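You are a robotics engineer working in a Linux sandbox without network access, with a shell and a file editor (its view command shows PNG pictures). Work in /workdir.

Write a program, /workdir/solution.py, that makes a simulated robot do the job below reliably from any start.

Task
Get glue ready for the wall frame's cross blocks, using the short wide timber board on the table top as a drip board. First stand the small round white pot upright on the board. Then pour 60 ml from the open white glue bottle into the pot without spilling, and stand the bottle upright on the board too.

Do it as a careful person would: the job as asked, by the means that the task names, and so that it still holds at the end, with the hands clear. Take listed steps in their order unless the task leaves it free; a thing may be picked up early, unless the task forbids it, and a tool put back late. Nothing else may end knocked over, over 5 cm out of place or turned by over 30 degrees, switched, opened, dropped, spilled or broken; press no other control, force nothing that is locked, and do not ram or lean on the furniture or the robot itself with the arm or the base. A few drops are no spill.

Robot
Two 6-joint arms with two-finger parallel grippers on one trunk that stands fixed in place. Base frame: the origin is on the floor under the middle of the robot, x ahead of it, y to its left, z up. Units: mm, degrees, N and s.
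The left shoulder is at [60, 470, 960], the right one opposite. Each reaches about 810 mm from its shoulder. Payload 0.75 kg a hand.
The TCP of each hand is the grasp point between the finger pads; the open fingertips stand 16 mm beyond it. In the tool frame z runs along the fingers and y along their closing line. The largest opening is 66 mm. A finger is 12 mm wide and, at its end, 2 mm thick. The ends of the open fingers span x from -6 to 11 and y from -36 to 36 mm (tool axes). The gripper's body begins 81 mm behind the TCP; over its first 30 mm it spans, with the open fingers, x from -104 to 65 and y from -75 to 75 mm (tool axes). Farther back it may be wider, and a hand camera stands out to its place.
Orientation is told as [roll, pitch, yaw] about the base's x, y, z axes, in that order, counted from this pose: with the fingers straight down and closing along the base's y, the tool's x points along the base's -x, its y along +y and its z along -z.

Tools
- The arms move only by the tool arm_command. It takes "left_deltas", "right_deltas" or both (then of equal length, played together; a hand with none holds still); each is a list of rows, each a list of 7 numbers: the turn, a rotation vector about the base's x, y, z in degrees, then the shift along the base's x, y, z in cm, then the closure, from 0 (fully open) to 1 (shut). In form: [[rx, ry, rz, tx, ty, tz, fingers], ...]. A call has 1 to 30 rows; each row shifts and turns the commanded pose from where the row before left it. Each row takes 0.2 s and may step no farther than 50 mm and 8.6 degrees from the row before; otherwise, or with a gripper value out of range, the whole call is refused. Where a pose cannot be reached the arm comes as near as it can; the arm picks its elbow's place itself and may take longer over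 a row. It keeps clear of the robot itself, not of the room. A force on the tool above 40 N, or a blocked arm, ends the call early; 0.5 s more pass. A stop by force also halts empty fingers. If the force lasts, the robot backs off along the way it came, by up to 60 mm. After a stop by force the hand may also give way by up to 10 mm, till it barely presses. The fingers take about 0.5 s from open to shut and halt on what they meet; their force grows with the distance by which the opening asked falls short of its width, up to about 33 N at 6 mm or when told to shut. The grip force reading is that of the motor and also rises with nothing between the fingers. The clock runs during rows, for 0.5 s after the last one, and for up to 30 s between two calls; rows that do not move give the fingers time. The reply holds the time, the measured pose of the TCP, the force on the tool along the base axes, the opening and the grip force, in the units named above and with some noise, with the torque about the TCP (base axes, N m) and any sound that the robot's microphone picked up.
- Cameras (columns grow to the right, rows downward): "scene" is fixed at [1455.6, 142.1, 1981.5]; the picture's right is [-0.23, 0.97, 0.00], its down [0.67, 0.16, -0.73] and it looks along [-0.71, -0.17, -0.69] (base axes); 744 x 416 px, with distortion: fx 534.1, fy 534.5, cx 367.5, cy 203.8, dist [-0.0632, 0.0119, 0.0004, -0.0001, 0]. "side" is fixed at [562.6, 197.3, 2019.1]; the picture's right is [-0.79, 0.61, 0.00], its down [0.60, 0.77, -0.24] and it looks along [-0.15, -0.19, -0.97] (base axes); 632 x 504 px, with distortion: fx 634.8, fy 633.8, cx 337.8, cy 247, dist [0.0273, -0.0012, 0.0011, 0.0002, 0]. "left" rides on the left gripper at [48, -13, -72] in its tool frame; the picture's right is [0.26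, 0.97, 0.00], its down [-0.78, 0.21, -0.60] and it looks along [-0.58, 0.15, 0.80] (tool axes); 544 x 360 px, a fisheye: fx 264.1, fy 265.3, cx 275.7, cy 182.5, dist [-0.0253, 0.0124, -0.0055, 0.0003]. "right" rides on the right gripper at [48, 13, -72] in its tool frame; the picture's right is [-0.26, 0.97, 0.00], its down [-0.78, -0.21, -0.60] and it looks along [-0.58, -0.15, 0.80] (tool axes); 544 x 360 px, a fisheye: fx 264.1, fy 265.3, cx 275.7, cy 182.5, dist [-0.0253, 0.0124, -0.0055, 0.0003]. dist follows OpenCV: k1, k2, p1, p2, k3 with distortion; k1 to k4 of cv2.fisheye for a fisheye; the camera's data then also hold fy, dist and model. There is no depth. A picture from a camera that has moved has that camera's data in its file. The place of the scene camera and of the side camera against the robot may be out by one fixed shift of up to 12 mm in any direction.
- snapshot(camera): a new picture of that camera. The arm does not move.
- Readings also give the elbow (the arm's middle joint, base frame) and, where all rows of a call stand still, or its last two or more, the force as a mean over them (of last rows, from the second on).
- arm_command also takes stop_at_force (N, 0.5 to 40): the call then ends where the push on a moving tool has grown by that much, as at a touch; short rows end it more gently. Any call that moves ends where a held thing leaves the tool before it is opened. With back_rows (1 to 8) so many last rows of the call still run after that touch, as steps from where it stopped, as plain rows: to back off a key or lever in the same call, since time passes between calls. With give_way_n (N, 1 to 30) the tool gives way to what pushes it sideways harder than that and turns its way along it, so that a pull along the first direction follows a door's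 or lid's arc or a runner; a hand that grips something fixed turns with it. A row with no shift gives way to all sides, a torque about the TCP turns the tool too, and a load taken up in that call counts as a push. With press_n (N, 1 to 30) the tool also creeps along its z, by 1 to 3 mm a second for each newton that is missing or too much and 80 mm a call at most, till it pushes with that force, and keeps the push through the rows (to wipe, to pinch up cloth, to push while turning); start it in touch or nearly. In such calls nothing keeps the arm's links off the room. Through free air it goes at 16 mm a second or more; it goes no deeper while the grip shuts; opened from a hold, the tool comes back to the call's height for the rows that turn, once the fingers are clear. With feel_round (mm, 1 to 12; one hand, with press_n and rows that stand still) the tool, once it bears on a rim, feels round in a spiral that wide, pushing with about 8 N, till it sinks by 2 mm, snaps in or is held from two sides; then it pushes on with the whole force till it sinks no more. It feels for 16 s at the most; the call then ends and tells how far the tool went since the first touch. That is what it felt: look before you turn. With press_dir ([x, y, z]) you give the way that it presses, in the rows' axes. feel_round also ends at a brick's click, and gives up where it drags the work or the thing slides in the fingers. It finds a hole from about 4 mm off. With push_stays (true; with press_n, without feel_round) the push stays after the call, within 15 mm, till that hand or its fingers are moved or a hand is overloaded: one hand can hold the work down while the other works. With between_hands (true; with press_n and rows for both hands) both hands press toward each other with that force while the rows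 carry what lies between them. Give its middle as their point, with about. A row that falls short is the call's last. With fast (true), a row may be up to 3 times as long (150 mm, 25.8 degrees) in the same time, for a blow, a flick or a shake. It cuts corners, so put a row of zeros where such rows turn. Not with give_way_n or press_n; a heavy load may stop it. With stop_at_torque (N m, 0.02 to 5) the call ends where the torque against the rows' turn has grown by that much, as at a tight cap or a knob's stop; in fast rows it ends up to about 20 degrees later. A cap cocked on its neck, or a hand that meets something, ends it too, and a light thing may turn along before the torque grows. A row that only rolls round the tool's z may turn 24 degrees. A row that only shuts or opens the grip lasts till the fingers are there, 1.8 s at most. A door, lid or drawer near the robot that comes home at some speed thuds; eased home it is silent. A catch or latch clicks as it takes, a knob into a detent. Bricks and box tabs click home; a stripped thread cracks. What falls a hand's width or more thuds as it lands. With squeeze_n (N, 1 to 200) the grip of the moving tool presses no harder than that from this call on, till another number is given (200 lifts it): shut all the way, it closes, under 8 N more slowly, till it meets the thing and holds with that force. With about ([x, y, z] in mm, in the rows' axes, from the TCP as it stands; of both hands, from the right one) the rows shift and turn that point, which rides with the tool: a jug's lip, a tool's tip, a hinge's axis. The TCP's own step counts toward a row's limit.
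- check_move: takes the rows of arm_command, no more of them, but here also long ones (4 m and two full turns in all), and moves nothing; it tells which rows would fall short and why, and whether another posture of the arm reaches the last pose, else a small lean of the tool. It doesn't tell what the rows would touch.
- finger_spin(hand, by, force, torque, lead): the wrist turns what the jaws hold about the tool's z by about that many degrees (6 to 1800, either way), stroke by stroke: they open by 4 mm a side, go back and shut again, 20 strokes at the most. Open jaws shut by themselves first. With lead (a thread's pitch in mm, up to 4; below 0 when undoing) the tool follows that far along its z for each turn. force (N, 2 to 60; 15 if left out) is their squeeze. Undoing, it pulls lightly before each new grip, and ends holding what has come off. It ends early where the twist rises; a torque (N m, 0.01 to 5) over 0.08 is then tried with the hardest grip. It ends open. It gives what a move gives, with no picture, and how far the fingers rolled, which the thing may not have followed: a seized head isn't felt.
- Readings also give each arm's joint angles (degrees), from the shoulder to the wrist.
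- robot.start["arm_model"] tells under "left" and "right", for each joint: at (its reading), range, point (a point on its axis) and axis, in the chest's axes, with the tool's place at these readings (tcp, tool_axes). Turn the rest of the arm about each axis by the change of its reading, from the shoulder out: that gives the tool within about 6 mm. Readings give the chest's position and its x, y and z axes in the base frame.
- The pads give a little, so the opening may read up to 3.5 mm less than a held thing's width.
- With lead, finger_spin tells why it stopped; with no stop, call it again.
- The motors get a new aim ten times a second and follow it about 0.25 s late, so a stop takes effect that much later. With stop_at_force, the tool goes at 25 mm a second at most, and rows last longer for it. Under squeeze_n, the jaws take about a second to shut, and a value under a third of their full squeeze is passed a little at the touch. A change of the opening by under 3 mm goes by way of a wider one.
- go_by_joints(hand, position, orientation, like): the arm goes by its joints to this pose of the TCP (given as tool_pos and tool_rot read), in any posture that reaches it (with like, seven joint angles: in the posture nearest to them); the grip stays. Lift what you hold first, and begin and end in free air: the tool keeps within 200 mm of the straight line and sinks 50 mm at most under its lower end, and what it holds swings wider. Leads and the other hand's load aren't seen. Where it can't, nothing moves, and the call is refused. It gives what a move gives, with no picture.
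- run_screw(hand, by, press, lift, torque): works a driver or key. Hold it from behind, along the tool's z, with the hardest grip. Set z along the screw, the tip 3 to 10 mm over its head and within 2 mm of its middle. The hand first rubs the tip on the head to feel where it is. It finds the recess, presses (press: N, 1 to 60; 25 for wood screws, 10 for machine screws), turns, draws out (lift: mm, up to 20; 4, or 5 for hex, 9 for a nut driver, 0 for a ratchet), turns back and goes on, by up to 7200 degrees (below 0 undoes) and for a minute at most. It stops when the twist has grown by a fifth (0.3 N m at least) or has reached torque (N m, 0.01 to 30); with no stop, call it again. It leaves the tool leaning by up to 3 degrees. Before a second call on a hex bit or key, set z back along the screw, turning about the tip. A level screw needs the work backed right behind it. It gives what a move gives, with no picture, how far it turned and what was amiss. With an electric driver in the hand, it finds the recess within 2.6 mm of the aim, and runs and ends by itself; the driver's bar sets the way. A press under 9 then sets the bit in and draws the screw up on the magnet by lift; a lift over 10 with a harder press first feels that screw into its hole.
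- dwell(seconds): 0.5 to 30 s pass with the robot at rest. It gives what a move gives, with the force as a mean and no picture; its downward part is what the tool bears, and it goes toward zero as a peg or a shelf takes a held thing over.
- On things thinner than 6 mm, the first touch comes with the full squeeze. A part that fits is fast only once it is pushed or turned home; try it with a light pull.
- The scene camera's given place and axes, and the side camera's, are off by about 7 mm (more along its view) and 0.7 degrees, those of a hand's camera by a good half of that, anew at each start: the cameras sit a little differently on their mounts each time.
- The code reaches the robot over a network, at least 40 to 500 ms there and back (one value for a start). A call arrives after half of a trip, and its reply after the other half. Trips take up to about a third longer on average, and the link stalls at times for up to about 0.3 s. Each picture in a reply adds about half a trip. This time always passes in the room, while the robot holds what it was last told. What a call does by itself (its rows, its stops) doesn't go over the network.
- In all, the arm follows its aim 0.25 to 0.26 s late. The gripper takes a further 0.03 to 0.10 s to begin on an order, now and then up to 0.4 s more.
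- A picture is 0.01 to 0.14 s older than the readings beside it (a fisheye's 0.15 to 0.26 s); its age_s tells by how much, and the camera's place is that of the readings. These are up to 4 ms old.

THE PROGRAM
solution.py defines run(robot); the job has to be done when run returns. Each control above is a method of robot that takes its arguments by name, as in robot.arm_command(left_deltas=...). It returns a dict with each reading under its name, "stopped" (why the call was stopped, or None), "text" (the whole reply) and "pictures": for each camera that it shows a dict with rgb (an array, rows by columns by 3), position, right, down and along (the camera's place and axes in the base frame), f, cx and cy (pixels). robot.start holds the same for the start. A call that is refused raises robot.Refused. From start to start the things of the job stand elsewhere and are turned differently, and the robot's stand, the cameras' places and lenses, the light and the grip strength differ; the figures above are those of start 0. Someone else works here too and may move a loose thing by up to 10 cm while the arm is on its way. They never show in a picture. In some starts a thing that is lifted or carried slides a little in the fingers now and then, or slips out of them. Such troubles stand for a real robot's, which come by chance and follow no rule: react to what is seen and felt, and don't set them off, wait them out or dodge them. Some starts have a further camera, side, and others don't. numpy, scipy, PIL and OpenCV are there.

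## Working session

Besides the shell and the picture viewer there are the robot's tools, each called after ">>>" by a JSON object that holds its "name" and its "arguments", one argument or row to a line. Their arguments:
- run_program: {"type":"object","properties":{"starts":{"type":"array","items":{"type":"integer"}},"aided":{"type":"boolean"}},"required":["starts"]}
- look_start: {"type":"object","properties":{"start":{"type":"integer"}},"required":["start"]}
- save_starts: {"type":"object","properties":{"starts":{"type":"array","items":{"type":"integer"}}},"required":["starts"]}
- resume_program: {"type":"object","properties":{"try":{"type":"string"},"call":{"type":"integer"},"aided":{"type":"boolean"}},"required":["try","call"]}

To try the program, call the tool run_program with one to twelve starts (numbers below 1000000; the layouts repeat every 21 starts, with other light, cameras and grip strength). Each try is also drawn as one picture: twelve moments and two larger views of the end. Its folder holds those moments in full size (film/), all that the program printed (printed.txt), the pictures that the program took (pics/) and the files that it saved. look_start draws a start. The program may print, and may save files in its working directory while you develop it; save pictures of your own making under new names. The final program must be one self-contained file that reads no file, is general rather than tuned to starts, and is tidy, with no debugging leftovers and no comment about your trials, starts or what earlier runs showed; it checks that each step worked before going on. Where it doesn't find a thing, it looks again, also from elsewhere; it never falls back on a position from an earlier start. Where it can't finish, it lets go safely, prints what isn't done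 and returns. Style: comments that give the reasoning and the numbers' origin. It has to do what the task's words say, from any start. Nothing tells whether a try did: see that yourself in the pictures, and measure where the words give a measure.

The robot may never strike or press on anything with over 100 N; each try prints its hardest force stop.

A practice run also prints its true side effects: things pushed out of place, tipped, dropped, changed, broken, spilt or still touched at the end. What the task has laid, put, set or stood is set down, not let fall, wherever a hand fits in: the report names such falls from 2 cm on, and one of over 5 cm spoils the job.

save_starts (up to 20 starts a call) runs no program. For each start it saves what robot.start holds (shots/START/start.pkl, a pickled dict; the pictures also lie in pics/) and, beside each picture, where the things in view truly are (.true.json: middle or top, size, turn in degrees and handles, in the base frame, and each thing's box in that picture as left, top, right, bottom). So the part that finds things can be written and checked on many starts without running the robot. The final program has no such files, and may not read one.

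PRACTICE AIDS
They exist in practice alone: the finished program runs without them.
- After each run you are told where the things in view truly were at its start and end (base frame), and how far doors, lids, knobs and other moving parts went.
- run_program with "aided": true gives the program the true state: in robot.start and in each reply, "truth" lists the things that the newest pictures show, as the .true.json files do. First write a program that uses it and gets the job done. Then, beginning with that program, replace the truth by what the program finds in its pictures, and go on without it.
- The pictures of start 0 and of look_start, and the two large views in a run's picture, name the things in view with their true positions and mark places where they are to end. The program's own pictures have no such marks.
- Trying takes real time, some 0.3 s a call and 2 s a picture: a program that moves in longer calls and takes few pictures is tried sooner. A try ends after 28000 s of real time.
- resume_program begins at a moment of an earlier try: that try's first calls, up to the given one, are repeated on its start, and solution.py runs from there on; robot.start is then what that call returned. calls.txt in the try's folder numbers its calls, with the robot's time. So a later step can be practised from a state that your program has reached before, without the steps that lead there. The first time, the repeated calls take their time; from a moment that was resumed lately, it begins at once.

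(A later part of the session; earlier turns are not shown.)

>>> {"name": "run_program", "arguments": {
  "starts": [9,6,15,14,2,13],
  "aided": true
}}

```text
start 9: the program ran to its end; ended at 240 s after 128 calls; force stops 0; side effects: none; picture: runs/020_start9/film.png
truly, at the start (base frame, mm): glue pot middle [670.0, -285.0, 923.0], turned -16.0 degrees; dusty timber offcut middle [670.0, -62.0, 919.0], turned 21.0 degrees; glue bottle middle [617.0, 288.0, 984.0], turned -153.0 degrees
truly, at the end (base frame, mm): glue pot middle [585.0, -84.0, 961.0], turned -11.0 degrees; dusty timber offcut middle [670.0, -62.0, 919.0], turned 21.0 degrees; glue bottle middle [651.0, -37.0, 1022.0], turned 131.0 degrees
truly, parts that move: clamp screw turns from 0 (shut) to 5400 (open) degrees: 0 at the start, 0 to 0 on the way, 0 at the end; clamp pad slides from 0 (shut) to 60 (open) mm: 0 at the start, 0 to 0 on the way, 0 at the end
Done: pot and bottle stand on the board, with 62 ml of glue in the pot.

start 6: the program ran to its end; ended at 289 s after 151 calls; force stops 0; side effects: none; picture: runs/020_start6/film.png
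truly, at the start (base frame, mm): glue pot middle [536.0, -396.0, 923.0], turned 151.0 degrees; dusty timber offcut middle [463.0, -222.0, 919.0], turned 3.0 degrees; glue bottle middle [523.0, 10.0, 984.0], turned 130.0 degrees; glue bottle cap middle [550.0, -100.0, 908.0], turned -90.0 degrees
truly, at the end (base frame, mm): glue pot middle [380.0, -211.0, 961.0], turned 172.0 degrees; dusty timber offcut middle [463.0, -222.0, 919.0], turned 3.0 degrees; glue bottle middle [474.0, -194.0, 1022.0], turned 106.0 degrees
truly, parts that move: clamp screw turns from 0 (shut) to 5400 (open) degrees: 0 at the start, 0 to 0 on the way, 0 at the end; clamp pad slides from 0 (shut) to 60 (open) mm: 0 at the start, 0 to 0 on the way, 0 at the end
Trouble: the pot is not where it was.
Done: pot and bottle stand on the board, with 59 ml of glue in the pot.

start 15: the program ran to its end; ended at 377 s after 144 calls; force stops 0; side effects: none; picture: runs/020_start15/film.png
truly, at the start (base frame, mm): glue pot middle [523.0, -407.0, 923.0], turned 57.0 degrees; dusty timber offcut middle [595.0, -114.0, 919.0], turned 155.0 degrees; glue bottle middle [521.0, 188.0, 984.0], turned -11.0 degrees
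truly, at the end (base frame, mm): glue pot middle [587.0, -94.0, 961.0], turned 80.0 degrees; dusty timber offcut middle [595.0, -114.0, 919.0], turned 155.0 degrees; glue bottle middle [523.0, 185.0, 984.0], turned -10.0 degrees
truly, parts that move: clamp screw turns from 0 (shut) to 5400 (open) degrees: 0 at the start, 0 to 0 on the way, 0 at the end; clamp pad slides from 0 (shut) to 60 (open) mm: 0 at the start, 0 to 0 on the way, 0 at the end
Trouble: the pot is not where it was.
Trouble: the left arm cannot reach the place.
Trouble: the left arm cannot reach the place.
Trouble: the left arm cannot reach the place.
Trouble: the pot is not where it was.
Trouble: the pot is not where it was.
Trouble: the left arm cannot reach the place.
Not done: the glue is not poured; the bottle is not on the board.

start 14: the program ran to its end; ended at 219 s after 122 calls; force stops 0; side effects: none; picture: runs/020_start14/film.png
truly, at the start (base frame, mm): glue pot middle [519.0, -400.0, 923.0], turned -55.0 degrees; dusty timber offcut middle [620.0, -62.0, 919.0], turned 93.0 degrees; glue bottle middle [621.0, 264.0, 984.0], turned 5.0 degrees
truly, at the end (base frame, mm): glue pot middle [606.0, -76.0, 961.0], turned -50.0 degrees; dusty timber offcut middle [620.0, -62.0, 919.0], turned 93.0 degrees; glue bottle middle [628.0, 13.0, 1022.0], turned -29.0 degrees
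truly, parts that move: clamp screw turns from 0 (shut) to 5400 (open) degrees: 0 at the start, 0 to 0 on the way, 0 at the end; clamp pad slides from 0 (shut) to 60 (open) mm: 0 at the start, 0 to 0 on the way, 0 at the end
Done: pot and bottle stand on the board, with 60 ml of glue in the pot.

start 2: the program ran to its end; ended at 212 s after 130 calls; force stops 0; side effects: none; picture: runs/020_start2/film.png
truly, at the start (base frame, mm): glue pot middle [588.0, -177.0, 923.0], turned -85.0 degrees; dusty timber offcut middle [527.0, 65.0, 919.0], turned 98.0 degrees; glue bottle middle [593.0, 402.0, 984.0], turned -72.0 degrees
truly, at the end (base frame, mm): glue pot middle [530.0, 20.0, 961.0], turned -55.0 degrees; dusty timber offcut middle [527.0, 65.0, 919.0], turned 98.0 degrees; glue bottle middle [525.0, 134.0, 1022.0], turned -16.0 degrees
truly, parts that move: clamp screw turns from 0 (shut) to 5400 (open) degrees: 0 at the start, 0 to 0 on the way, 0 at the end; clamp pad slides from 0 (shut) to 60 (open) mm: 0 at the start, 0 to 0 on the way, 0 at the end
Done: pot and bottle stand on the board, with 59 ml of glue in the pot.

start 13: the program ran to its end; ended at 246 s after 150 calls; force stops 0; side effects: none; picture: runs/020_start13/film.png
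truly, at the start (base frame, mm): glue pot middle [503.0, -254.0, 923.0], turned 56.0 degrees; dusty timber offcut middle [584.0, -85.0, 919.0], turned -169.0 degrees; glue bottle middle [662.0, 256.0, 984.0], turned 147.0 degrees
truly, at the end (base frame, mm): glue pot middle [510.0, -98.0, 961.0], turned 55.0 degrees; dusty timber offcut middle [584.0, -85.0, 919.0], turned -169.0 degrees; glue bottle middle [597.0, -62.0, 1022.0], turned 128.0 degrees
truly, parts that move: clamp screw turns from 0 (shut) to 5400 (open) degrees: 0 at the start, 0 to 0 on the way, 0 at the end
Trouble: the left arm cannot go there: it found no way there; nothing moved.
Done: pot and bottle stand on the board, with 60 ml of glue in the pot.
```

```bash
cd /workdir; cat > dev/n.sh <<'EOF'
#!/bin/bash
# short notes
grep -v "update pot #[0-9]* q 0.[4-7]" /workdir/runs/$1/notes.txt | grep -v "pulse\|held 0 bottle #[0-9]* q 0.[345].* yaw .* tilt \[ *-*[01]\.[0-9]* *-*[01]\.[0-9]* *\]" | awk '/ roll /{r++; if(r>3 && $0 !~ /ml [1-9]/) next} {print}' | cut -c1-${2:-170}
EOF
chmod +x dev/n.sh; dev/n.sh 020_start15; echo; dev/n.sh 020_start13
```

```text
[2] located board [9.6 1.3 0. ] [0.4, 0.4, 0.43, 0.2]
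[2] located pot [ 9.3 -1.3  0. ] [0.41, 0.43]
[2] located bottle [7.1 2.6 0. ] [0.24, 0.41]
[17] inspect [0.53, 0.53, 0.53, 0.52] board #6 q 0.43 err [ -3.8  -0.7 -18.7] yaw -2.03 tilt [-1.5  3.3]
[27] inspect [0.62, 0.4] pot #7 q 0.48 err [ 12.3 -34.6  23.3] yaw  tilt [ 6.9 -4.4]
[27] plan pot 55 -1 3.45
[39] update pot #8 q 0.17 err [-34.2 -12.5  17.7] yaw  tilt [6.6 1.8]
[39] TROUBLE the pot is not where it was
[54] located board [9.4 0.8 0. ] [0.6, 0.6, 0.6, 0.65, 0.65, 0.31]
[54] located pot [ 9.7 -1.2  0. ] [0.45, 0.43]
[54] located bottle [7.1 2.7 0. ] [0.35, 0.35, 0.62, 0.62]
[73] inspect [0.54, 0.54, 0.54] board #11 q 0.44 err [ -4.9  -0.3 -18.7] yaw -1.98 tilt [-1.6  3.1]
[82] inspect [0.62, 0.62] pot #12 q 0.47 err [  9.3 -37.   20.8] yaw  tilt [ 7.  -4.1]
[82] plan pot 55 -1 1.63
[98] confirm pot #14 q 0.32 err [  7.5 -17.2  11.8] yaw  tilt [ 8.6 -2.1]
[102] width 5.1
[104] set_down [ -4.8 338.   -0.2] lean 9.11 6 slant 5.0 error [-0.  -0.  -3.5] margin 55.0 stretch 553.8
[110] update board #16 q 0.44 err [-6.4  3.5 -0.3] yaw -2.09 tilt [-0.  0.]
[110] held 0 pot #16 q 0.51 err [-3.2  5.4 13.6] yaw  tilt [ 1.5 -5. ]
[110] set_down [ 1.9 -9.4 -7.4] lean 9.83 9 slant 5.0 error [-5.7 11.5  6. ] margin 55.0 stretch 558.13
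[112] update board #17 q 0.43 err [-6.3  3.3 -0.3] yaw -2.11 tilt [-0.  0.]
[112] held 0 pot #17 q 0.51 err [-2.7  6.1 11.9] yaw  tilt [ 0.3 -1.5]
[112] set_down [-1.9 -0.8 -5.7] lean 6.76 6 slant 5.0 error [-4.2 10.6 10.8] margin 55.0 stretch 560.77
[118] touch at 4.81 [-0.   1.  -0.1 -0.5  1.3 -1. ]
[124] update board #18 q 0.43 err [-6.5  3.3 -0. ] yaw -2.13 tilt [-0.1 -0. ]
[124] on board pot #18 q 0.43 err [-5.4  0.2 12. ] yaw  tilt [ 1.4 -0.2]
[124] STANDS pot spare 21.25 true margin 55.25
[128] inspect [0.31, 0.31, 0.31] bottle #19 q 0.27 err [  7.8 -18.9 -13.4] yaw 4.7 tilt [0.7 4.3]
[128] plan bottle [ 8.  -6.3  5. ]
[145] update bottle #20 q 0.38 err [14.4  3.9  7.6] yaw 3.99 tilt [-1.4 -3.8]
[149] update bottle #21 q 0.41 err [13.5  1.2  9.5] yaw 3.61 tilt [-1.7 -3.2]
[157] width 40.8
[174] TROUBLE the left arm cannot reach the place
[188] located board [ 9.1 -0.1  0. ] [0.46, 0.46, 0.17, 0.63, 0.63, 0.25]
[188] located pot [8.5 0.1 0. ] [0.49, 0.49, 0.95, 0.95]
[201] inspect [0.39, 0.36] board #26 q 0.4 err [10.2 -9.5 -2.1] yaw -7.09 tilt [ 7.3 -2.8]
[201] on board pot #26 q 0.48 err [ 23.2 -33.7  25.7] yaw  tilt [1.6 1.3]
[201] STANDS pot spare 9.47 true margin 55.25
[213] TROUBLE the left arm cannot reach the place
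[226] located board [ 9.1 -0.1  0. ] [0.46, 0.46, 0.63, 0.63, 0.24]
[226] located pot [8.5 0.1 0. ] [0.49, 0.49, 0.94, 0.94]
[238] inspect [0.37, 0.36] board #30 q 0.41 err [ 11.5 -10.3  -2.2] yaw -7.14 tilt [ 7.4 -2.7]
[238] on board pot #30 q 0.49 err [ 23.2 -34.   25.2] yaw  tilt [1.6 1. ]
[238] STANDS pot spare 9.2 true margin 55.25
[250] TROUBLE the left arm cannot reach the place
[263] located board [ 9.1 -0.1  0. ] [0.46, 0.46, 0.63, 0.63, 0.24]
[263] located pot [8.5 0.1 0. ] [0.49, 0.49, 0.95, 0.95]
[275] inspect [0.34, 0.33] board #34 q 0.4 err [ 17.7  13.8 -18.2] yaw -6.63 tilt [ 5.4 -0.7]
[275] on board pot #34 q 0.24 err [36.6 -0.9  9.5] yaw  tilt [ 0.5 -2.1]
[275] STANDS pot spare 3.08 true margin 55.25
[281] update pot #35 q 0.16 err [19.9 -0.1  3.2] yaw  tilt [0.4 3.5]
[281] TROUBLE the pot is not where it was
[291] located board [ 9.1 -0.1  0. ] [0.46, 0.46, 0.63, 0.63, 0.16]
[291] located pot [8.7 2.  0. ] [0.49, 0.49, 0.63]
[303] inspect [0.35, 0.34] board #38 q 0.4 err [ 17.8  13.  -17. ] yaw -6.82 tilt [ 5.3 -0.8]
[303] on board pot #38 q 0.24 err [36.8 -1.8  9.7] yaw  tilt [ 0.6 -1.9]
[303] STANDS pot spare 3.47 true margin 55.25
[309] update pot #39 q 0.16 err [18.2 -5.6  1.7] yaw  tilt [2.2 2.6]
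[309] TROUBLE the pot is not where it was
[320] located board [ 9.1 -0.1  0. ] [0.45, 0.45, 0.63, 0.63, 0.16]
[320] located pot [8.7 2.  0. ] [0.49, 0.49, 0.63]
[332] inspect [0.37, 0.37] board #42 q 0.4 err [ 12.  -10.3  -2.1] yaw -7.22 tilt [ 7.4 -2.7]
[332] on board pot #42 q 0.47 err [ 23.4 -32.8  23.4] yaw  tilt [1.5 0.8]
[332] STANDS pot spare 9.18 true margin 55.25
[344] TROUBLE the left arm cannot reach the place
[357] touch at 0.2 [-0.   0.6  0.5 -1.3 -0.9  0.7]

[2] located board [ 7.7 -3.1  0. ] [0.37, 0.38]
[2] located pot [ 8.8 -3.1  0. ] [0.44, 0.3]
[2] located bottle [ 8.6 -0.5  0. ] [0.28, 0.32]
[16] inspect [0.56, 0.56, 0.55, 0.55] board #6 q 0.46 err [  2.6  11.4 -13.5] yaw 3.53 tilt [-4.1 -2.1]
[24] inspect [0.62, 0.61] pot #7 q 0.48 err [-0.7  6.5 -6.7] yaw  tilt [-1.4  1.1]
[24] plan pot 60 -1 26.7
[40] confirm pot #9 q 0.39 err [ 1.1  5.9 -2.6] yaw  tilt [-1.2 -0.9]
[44] width 4.7
[45] set_down [  6.9 164.    5.1] lean 1.8 2 slant 0.0 error [0.  0.  3.5] margin 60.0 stretch 544.67
[48] update board #11 q 0.45 err [-4.2  8.6 -0. ] yaw 0.9 tilt [0.3 0.1]
[48] held 0 pot #11 q 0.52 err [0.8 8.3 7.3] yaw  tilt [6.7 2.7]
[48] set_down [-10.1 -15.5 -14.6] lean 7.1 3 slant 0.0 error [ 6.3  6.1 12.5] margin 60.0 stretch 532.04
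[51] update board #12 q 0.46 err [-4.2  6.7 -0.2] yaw 0.84 tilt [0.2 0. ]
[51] held 0 pot #12 q 0.5 err [ 0.4 11.2 14.4] yaw  tilt [-0.2  0.1]
[51] set_down [ 0.  -4.8  0.6] lean 0.49 4 slant 0.0 error [ 6.   8.7 12.6] margin 60.0 stretch 529.06
[57] touch at 7.14 [ 0.1  0.5  1.1  0.4  0.9 -0.5]
[62] update board #13 q 0.46 err [-4.6  5.2  0.1] yaw 0.69 tilt [ 0.1 -0. ]
[62] on board pot #13 q 0.44 err [ 1.9  3.2 18. ] yaw  tilt [2.1 0.4]
[62] STANDS pot spare 27.27 true margin 59.88
[67] inspect [0.37, 0.36, 0.36] bottle #14 q 0.33 err [13.6  0.4 -9.5] yaw 8.87 tilt [-0.5  0.1]
[67] plan bottle [  4.1 335.9  15. ]
[84] update bottle #15 q 0.38 err [-0.7  3.2  3.4] yaw 8.69 tilt [-0.7 -0.3]
[86] update bottle #16 q 0.41 err [-0.3  1.8  3.2] yaw 7.74 tilt [-1.  -0.1]
[90] width 42.0
[113] roll 62.0 tilt 58.34 59 mouth [-2.9 19.6  0. ] error [-2.3 20.  -0.3] ml 0.0
[115] roll 62.0 tilt 59.58 60 mouth [ 1.5 -1.6  0. ] error [-2.5 18.2 -0.9] ml 0.0
[118] roll 68.0 tilt 66.2 66 mouth [0.9 1.  0. ] error [-1.2 19.2 -2.1] ml 0.0
[133] held -30 bottle #29 q 0.33 err [ 35.2 101.5  26.5] yaw 3.43 tilt [ 0.1 -0.1]
[133] roll 90.15 tilt 88.46 86 mouth [0.7 1.3 0. ] error [ 0.6 26.5 -8.6] ml 1.0
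[137] ML 16.46 depth 90.43 mouth [ 3.9 -2.9  0. ]
[144] ML 35.53 depth 92.73 mouth [ 2.7 -3.3  0. ]
[150] ML 47.53 depth 93.82 mouth [ 1.4 -4.   0. ]
[157] ML 52.95 depth 94.42 mouth [ 1.9 -3.9  0. ]
[164] ML 60.04 depth 94.96 mouth [ 1.3 -4.3  0. ]
[174] inspect [0.43, 0.43, 0.43] board #35 q 0.46 err [ -2.7   5.4 -15.2] yaw 0.21 tilt [-0.2  0.5]
[174] on board pot #35 q 0.48 err [-1.5  5.9  9.5] yaw  tilt [-0.9  0.1]
[174] held 0 bottle #35 q 0.39 err [-4.  18.3 -0.4] yaw 3.82 tilt [-4.1 -3.1]
[174] set_down [ 56.  -69.9 -24.8] lean 1.98 1 slant 1.75 error [-1.3 16.6  3.5] margin 47.5 stretch 584.92
[182] update board #36 q 0.44 err [-1.8  6.  -0.3] yaw 0.45 tilt [-0.1  0.1]
[182] set_down [ 6.6 -1.9  3.8] lean 2.4 2 slant 3.5 error [-0.2 13.1 -0.5] margin 55.0 stretch 588.19
[185] TROUBLE the left arm cannot go there: it found no way there; nothing moved
[195] located board [ 7.6 -3.1  0. ] [0.45, 0.45, 0.46, 0.46]
[195] located pot [ 8.6 -2.7  0. ] [0.51, 0.51, 0.6, 0.59]
[206] inspect [0.43, 0.43, 0.43] board #39 q 0.45 err [  1.7   7.8 -13. ] yaw 0.38 tilt [-0.1  1.4]
[206] on board pot #39 q 0.46 err [1.2 8.5 7.6] yaw  tilt [-0.9 -0.2]
[206] STANDS pot spare 24.82 true margin 59.88
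[210] inspect [0.44, 0.43, 0.43] board #40 q 0.46 err [ -3.3   8.3 -13.5] yaw 0.62 tilt [-0.4  0.7]
[210] on board pot #40 q 0.48 err [-2.   9.2  9.3] yaw  tilt [-1.1  0.1]
[210] set_down [ -66.1 -316.6   -8.2] lean 2.74 1 slant 1.75 error [-0.2 13.1 -0.5] margin 47.5 stretch 584.23
[218] update board #41 q 0.44 err [-2.5  5.1 -0.3] yaw 0.43 tilt [0. 0.]
[218] set_down [ 1.6 -1.5  3.3] lean 2.08 1 slant 3.5 error [ 0.  13.6 -4.6] margin 47.5 stretch 583.4
[224] touch at -3.41 [-0.3  1.4  0.3 -0.5  0.8  1. ]
[228] update board #42 q 0.44 err [-2.8  4.5 -0.1] yaw 0.41 tilt [ 0.1 -0. ]
[228] on board bottle #42 q 0.37 err [-1.3 14.2  2.6] yaw 5.89 tilt [-1.3 -0.4]
[228] STANDS bottle spare 17.86 true margin 49.9
[246] located board [ 7.6 -3.1  0. ] [0.38, 0.38, 0.41, 0.41]
[246] located pot [ 8.5 -2.7  0. ] [0.51, 0.5, 0.38, 0.38, 0.18]
[246] located bottle [ 8.1 -1.6  0. ] [0.57, 0.57, 0.63, 0.63]
```

```bash
cd /workdir; dev/n.sh 020_start9 | tail -32; echo; dev/n.sh 020_start6; echo;  dev/n.sh 020_start14 | tail -28
```

```text
[125] roll 62.0 tilt 63.64 64 mouth [-6.4 30.3  0. ] error [-5.1 30.  -0.6] ml 0.0
[128] held 0 bottle #20 q 0.43 err [20.6 93.9 17.1] yaw -2.06 tilt [-2.6 -3. ]
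[128] roll 62.0 tilt 62.7 63 mouth [-4.1  9.   0. ] error [-8.6 35.2 -5.8] ml 0.0
[130] held 0 bottle #21 q 0.44 err [25.3 93.5 17.3] yaw -3.06 tilt [ 0.9 -2.7]
[130] roll 68.0 tilt 70.73 69 mouth [-0.2 -1.9  0. ] error [-8.1 33.7 -5.4] ml 0.0
[142] held -30 bottle #25 q 0.31 err [ 32.5 106.5  17.5] yaw -0.92 tilt [0.7 0.7]
[146] held -30 bottle #26 q 0.31 err [ 32.1 105.5  18.6] yaw -0.5 tilt [-0.2 -0.1]
[150] held -30 bottle #27 q 0.28 err [ 31.4 103.9  20.6] yaw -0.45 tilt [1.  1.3]
[150] roll 85.54 tilt 88.74 86 mouth [-0.7 -2.7  0. ] error [-6.7 40.5 -9.7] ml 1.0
[155] held -30 bottle #28 q 0.32 err [ 30.  103.2  20.4] yaw -1.38 tilt [-0.7  0.3]
[155] ML 19.84 depth 85.28 mouth [ 0.5 -1.9  0. ]
[164] held -30 bottle #29 q 0.31 err [ 30.5 104.3  17.9] yaw -0.83 tilt [0.5 0.9]
[164] ML 33.2 depth 87.54 mouth [ 0.9 -1.5  0. ]
[173] held -30 bottle #30 q 0.31 err [ 29.9 104.6  18.9] yaw -0.59 tilt [ 0.1 -0.2]
[173] ML 55.45 depth 89.16 mouth [ 1.3 -1.8  0. ]
[182] held -30 bottle #31 q 0.31 err [ 29.1 103.7  19. ] yaw -0.56 tilt [0.5 1. ]
[182] ML 62.18 depth 88.35 mouth [ 1.2 -2.5  0. ]
[193] inspect [0.35, 0.35] board #32 q 0.4 err [ -1.4  10.  -16.2] yaw -0.01 tilt [-1.1 -0.6]
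[193] on board pot #32 q 0.41 err [-1.2 11.9 10.2] yaw  tilt [-1.   0.1]
[193] held 0 bottle #32 q 0.35 err [ 3.8 22.3  4. ] yaw -0.94 tilt [-3.4 -2.9]
[193] set_down [ 35.7 -57.9 -18.7] lean 6.03 6 slant 8.75 error [-8.4 29.8 -0.4] margin 40.0 stretch 595.92
[203] update board #33 q 0.4 err [ 0.2 10.2 -0.2] yaw -0.1 tilt [ 0. -0.]
[203] set_down [-10.4  -2.9  -0. ] lean 10.92 9 slant 8.75 error [-0.7 34.1  1.1] margin 40.0 stretch 595.6
[207] update board #34 q 0.39 err [ 0.3 10.  -0.2] yaw -0.09 tilt [ 0. -0.]
[207] set_down [-1.7  0.8  3.7] lean 9.87 7 slant 8.75 error [ 0.6 35.8  0.4] margin 40.0 stretch 597.16
[215] touch at -0.43 [-0.2  2.6 -0.8  2.5 -0.5 -2.8]
[223] update board #35 q 0.38 err [ 1.2  9.8 -0.7] yaw -0.14 tilt [-0.1  0.1]
[223] on board bottle #35 q 0.32 err [ 0.5 17.5  1.4] yaw 3.04 tilt [-0.8 -0.6]
[223] STANDS bottle spare 6.73 true margin 39.85
[239] located board [-11.9  -8.3   0. ] [0.52, 0.52, 0.29, 0.29]
[239] located pot [-12.9  -8.1   0. ] [0.35, 0.35, 0.7, 0.7]
[239] located bottle [-13.8  -8.    0. ] [0.63, 0.63, 0.63, 0.73, 0.73]

[2] located board [-4.1 -0.   0. ] [0.42, 0.39]
[2] located pot [-5.7 -0.5  0. ] [0.39, 0.39, 0.15]
[2] located bottle [-2.5 -0.3  0. ] [0.26, 0.38]
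[18] inspect [0.61, 0.61, 0.61, 0.59, 0.16] board #6 q 0.51 err [ 11.5 -11.6 -13.7] yaw 0.31 tilt [-1.1  2. ]
[28] inspect [0.49, 0.48] pot #7 q 0.37 err [-2.7 -9.8  2. ] yaw  tilt [0.9 2. ]
[28] plan pot 65 -1 7.72
[39] update pot #8 q 0.33 err [ 20.  -25.8   4.9] yaw  tilt [ 1.  -2.1]
[42] confirm pot #9 q 0.04 err [ 48.1 -50.5   8.2] yaw  tilt [-0.8 -2.7]
[42] TROUBLE the pot is not where it was
[57] located board [-4.2 -0.1  0. ] [0.64, 0.64, 0.59, 0.59]
[57] located pot [-4.2 -3.2  0. ] [0.33, 0.64, 0.64]
[57] located bottle [-2.5 -0.3  0. ] [0.39, 0.39, 0.57, 0.57]
[73] inspect [0.65, 0.65, 0.65, 0.65, 0.2] board #12 q 0.54 err [ 0.3  6.9 -1.2] yaw 2.27 tilt [-2.8 -2. ]
[83] inspect [0.51, 0.5, 0.5] pot #13 q 0.38 err [ -0.4 -11.8   4. ] yaw  tilt [1.4 3. ]
[83] plan pot 65 -1 13.45
[94] update pot #14 q 0.37 err [-4.6 -1.3  5.2] yaw  tilt [ 1.6 -2.1]
[98] confirm pot #15 q 0.23 err [-1.4  0.1  6.1] yaw  tilt [ 1.5 -0.9]
[101] width 2.7
[103] set_down [-111.3  147.2    3.9] lean 1.81 6 slant 0.0 error [-0.  -0.  -5.2] margin 52.5 stretch 409.63
[107] update board #17 q 0.49 err [-1.1 10.3 -0.5] yaw 1.83 tilt [0.2 0. ]
[107] held 0 pot #17 q 0.55 err [3.3 8.2 5. ] yaw  tilt [4.8 5.5]
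[107] set_down [ -7.2  -5.2 -12.4] lean 6.73 5 slant 0.0 error [8.5 8.1 0.3] margin 52.5 stretch 392.05
[108] update board #18 q 0.5 err [-1.3  9.1 -0.5] yaw 1.83 tilt [0.2 0. ]
[108] held 0 pot #18 q 0.54 err [ 2.8  9.5 10.2] yaw  tilt [0.1 0.1]
[108] set_down [-2.5 -1.4 -4.3] lean 0.28 2 slant 0.0 error [9.6 7.1 2.2] margin 52.5 stretch 389.76
[113] touch at 5.79 [ 0.1  1.1  0.6 -0.5  0.8 -0.8]
[119] update board #19 q 0.49 err [-1.6  8.4 -0.1] yaw 1.75 tilt [0. 0.]
[119] on board pot #19 q 0.49 err [ 5.   4.8 12.6] yaw  tilt [1.6 0.8]
[119] STANDS pot spare 17.96 true margin 52.69
[123] inspect [0.51, 0.51, 0.51] bottle #20 q 0.44 err [ 7.7 -6.4  2.4] yaw 5.79 tilt [ 1.1 -0.7]
[123] plan bottle [  8.9 315.8   5. ]
[141] update bottle #21 q 0.49 err [-7.7  6.5  0.2] yaw 5.31 tilt [-0.1 -0.2]
[144] update bottle #22 q 0.47 err [-7.3  6.1 -0.5] yaw 3.74 tilt [-0.5 -0.6]
[148] width 43.0
[173] held 0 bottle #25 q 0.42 err [53.4 52.1 20.3] yaw -3.3 tilt [-3.7 -4.6]
[173] roll 62.0 tilt 61.27 61 mouth [ 8.1 -8.1  0. ] error [12.2 -9.6 -0. ] ml 0.0
[176] held 0 bottle #26 q 0.35 err [62.1 55.3 20. ] yaw -4.31 tilt [-0.5 -2.4]
[176] roll 68.0 tilt 69.36 68 mouth [1.1 4.6 0. ] error [13.4 -6.1 -3.7] ml 0.0
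[180] held -30 bottle #27 q 0.33 err [66.6 55.7 22.9] yaw -3.97 tilt [0.2 0.1]
[180] roll 74.0 tilt 74.56 73 mouth [-0.7 -0.3  0. ] error [13.3 -6.  -4.2] ml 0.0
[184] held -30 bottle #28 q 0.3 err [68.5 57.5 15.8] yaw -4.12 tilt [0.4 3.2]
[188] held -30 bottle #29 q 0.32 err [68.3 59.  19. ] yaw -3.8 tilt [ 1.4 -2.5]
[191] held -30 bottle #30 q 0.31 err [70.5 59.7 22.5] yaw -3.0 tilt [ 0.  -0.6]
[195] held -30 bottle #31 q 0.3 err [70.2 58.  23.6] yaw -2.99 tilt [-0.3 -0.6]
[198] held -30 bottle #32 q 0.28 err [69.8 58.2 24.5] yaw -2.94 tilt [-0.5 -0.4]
[200] held -30 bottle #33 q 0.29 err [70.9 57.7 23.8] yaw -2.92 tilt [0.2 0. ]
[200] roll 87.85 tilt 89.71 87 mouth [0.5 0.4 0. ] error [13.4 -4.9 -8.6] ml 9.28
[205] held -30 bottle #34 q 0.31 err [68.6 58.8 24.2] yaw -3.24 tilt [-0.3  0.7]
[205] ML 29.61 depth 87.57 mouth [ 3.2 -0.3  0. ]
[214] held -30 bottle #35 q 0.31 err [69.4 59.2 23.1] yaw -3.37 tilt [-0.  -0.2]
[214] ML 42.56 depth 88.47 mouth [ 2.6 -0.   0. ]
[222] held -30 bottle #36 q 0.3 err [69.5 59.4 23.4] yaw -3.0 tilt [0.4 0.2]
[222] ML 52.81 depth 89.39 mouth [3.6 0.8 0. ]
[231] held -30 bottle #37 q 0.3 err [69.6 59.4 24.2] yaw -2.99 tilt [-0.1  0.2]
[231] ML 58.73 depth 89.65 mouth [3.5 0.7 0. ]
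[243] inspect [0.39, 0.38, 0.38, 0.37] board #38 q 0.41 err [ -3.9 -17.2 -15.9] yaw -3.56 tilt [2.7 1. ]
[243] on board pot #38 q 0.35 err [  0.1 -16.4  14.1] yaw  tilt [-0.2  0.6]
[243] held -30 bottle #38 q 0.3 err [15.2 -8.   4.3] yaw -0.07 tilt [-4.4  4.3]
[243] set_down [ 19.7 -72.8 -39.4] lean 4.08 2 slant 3.5 error [20.  -8.2 12. ] margin 40.0 stretch 588.96
[252] update board #39 q 0.38 err [ -6.7 -15.4  -0.6] yaw -3.48 tilt [-0.   0.2]
[252] set_down [3.7 8.  4.1] lean 4.95 5 slant 3.5 error [ 11.3 -12.    7.5] margin 40.0 stretch 589.6
[258] miss left [-1.3 -1.4 -5.7] [ 0.3  0.2 -0.2]
[258] update board #40 q 0.38 err [ -6.4 -15.   -0.7] yaw -3.45 tilt [-0.   0.2]
[258] set_down [-2.8 -0.  -6.4] lean 3.98 4 slant 3.5 error [ 12.4 -12.4   8.2] margin 40.0 stretch 588.44
[265] touch at 2.53 [0.3 0.6 0.6 0.8 0.3 0.4]
[270] update board #41 q 0.39 err [ -6.1 -14.7  -0.6] yaw -3.44 tilt [-0.   0.2]
[270] on board bottle #41 q 0.34 err [  1.8 -12.1  11. ] yaw -2.01 tilt [-0.9  1. ]
[270] STANDS bottle spare 7.06 true margin 42.61
[289] located board [-4.1  0.1  0. ] [0.55, 0.55, 0.42, 0.42]
[289] located pot [-4.3 -2.8  0. ] [0.24, 0.17, 0.65, 0.65]
[289] located bottle [-5.7  1.9  0. ] [0.51, 0.5, 0.5, 0.73, 0.73]

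[72] on board pot #13 q 0.53 err [-11.7  -9.5  12.5] yaw  tilt [ 1.2 -0. ]
[72] STANDS pot spare 20.79 true margin 55.29
[76] inspect [0.36, 0.36, 0.36] bottle #14 q 0.33 err [  5.9 -15.5  -7.4] yaw 4.85 tilt [2.4 1.5]
[76] plan bottle [5.4 9.8 5. ]
[92] update bottle #15 q 0.46 err [ -4.2 -12.8  -2.8] yaw 3.45 tilt [-0.2 -0.6]
[95] update bottle #16 q 0.44 err [ -2.1 -10.2  -2.6] yaw 1.7 tilt [ 0.4 -1.1]
[100] width 40.1
[122] roll 62.0 tilt 60.07 60 mouth [12.9  5.9  0. ] error [11.9  4.1 -2.7] ml 0.0
[126] roll 62.0 tilt 60.01 61 mouth [-2.1 -0.5  0. ] error [10.9  3.9 -3.4] ml 0.0
[129] roll 68.0 tilt 67.34 67 mouth [-0.2  0.8  0. ] error [11.6  4.6 -3.2] ml 0.0
[146] roll 90.15 tilt 90.23 88 mouth [-0.4 -0.7  0. ] error [12.9  7.6 -9.6] ml 16.68
[150] ML 32.69 depth 90.1 mouth [ 1.5 -2.6  0. ]
[157] ML 47.44 depth 90.57 mouth [ 1.3 -3.1  0. ]
[164] ML 54.44 depth 91.02 mouth [ 3.2 -0.8  0. ]
[172] ML 59.65 depth 91.27 mouth [ 3.4 -0.7  0. ]
[183] inspect [0.33, 0.33, 0.33] board #34 q 0.49 err [  2.4 -14.1  -1.6] yaw -3.46 tilt [ 1.  -2.2]
[183] on board pot #34 q 0.51 err [  3.1 -12.8   9.1] yaw  tilt [-0.7  0.6]
[183] held 0 bottle #34 q 0.4 err [14.4 -7.5  0.4] yaw 0.69 tilt [-1.7  3.9]
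[183] set_down [ -7.8 -14.8 -28.4] lean 3.09 2 slant 0.0 error [18.5  6.5  3.8] margin 52.5 stretch 551.79
[189] update board #35 q 0.45 err [  4.6 -13.6   0. ] yaw -3.54 tilt [-0.  -0.1]
[189] set_down [0.5 1.1 1.2] lean 1.13 2 slant 0.0 error [20.3  8.4  3.5] margin 52.5 stretch 554.26
[196] touch at -1.99 [ 0.3  0.7 -0.3 -1.  -0.8  1. ]
[202] update board #36 q 0.47 err [  5.4 -13.2  -0.4] yaw -3.57 tilt [-0.1 -0. ]
[202] on board bottle #36 q 0.4 err [14.3 -8.3  1.1] yaw -0.07 tilt [-0.1  0.6]
[202] STANDS bottle spare 26.49 true margin 58.09
[219] located board [-2.5  2.6  0. ] [0.35, 0.35, 0.39, 0.39]
[219] located pot [-2.7  2.2  0. ] [0.52, 0.52, 0.68, 0.68]
[219] located bottle [-3.   5.4  0. ] [0.15, 0.55, 0.55, 0.55, 0.84, 0.83]
```

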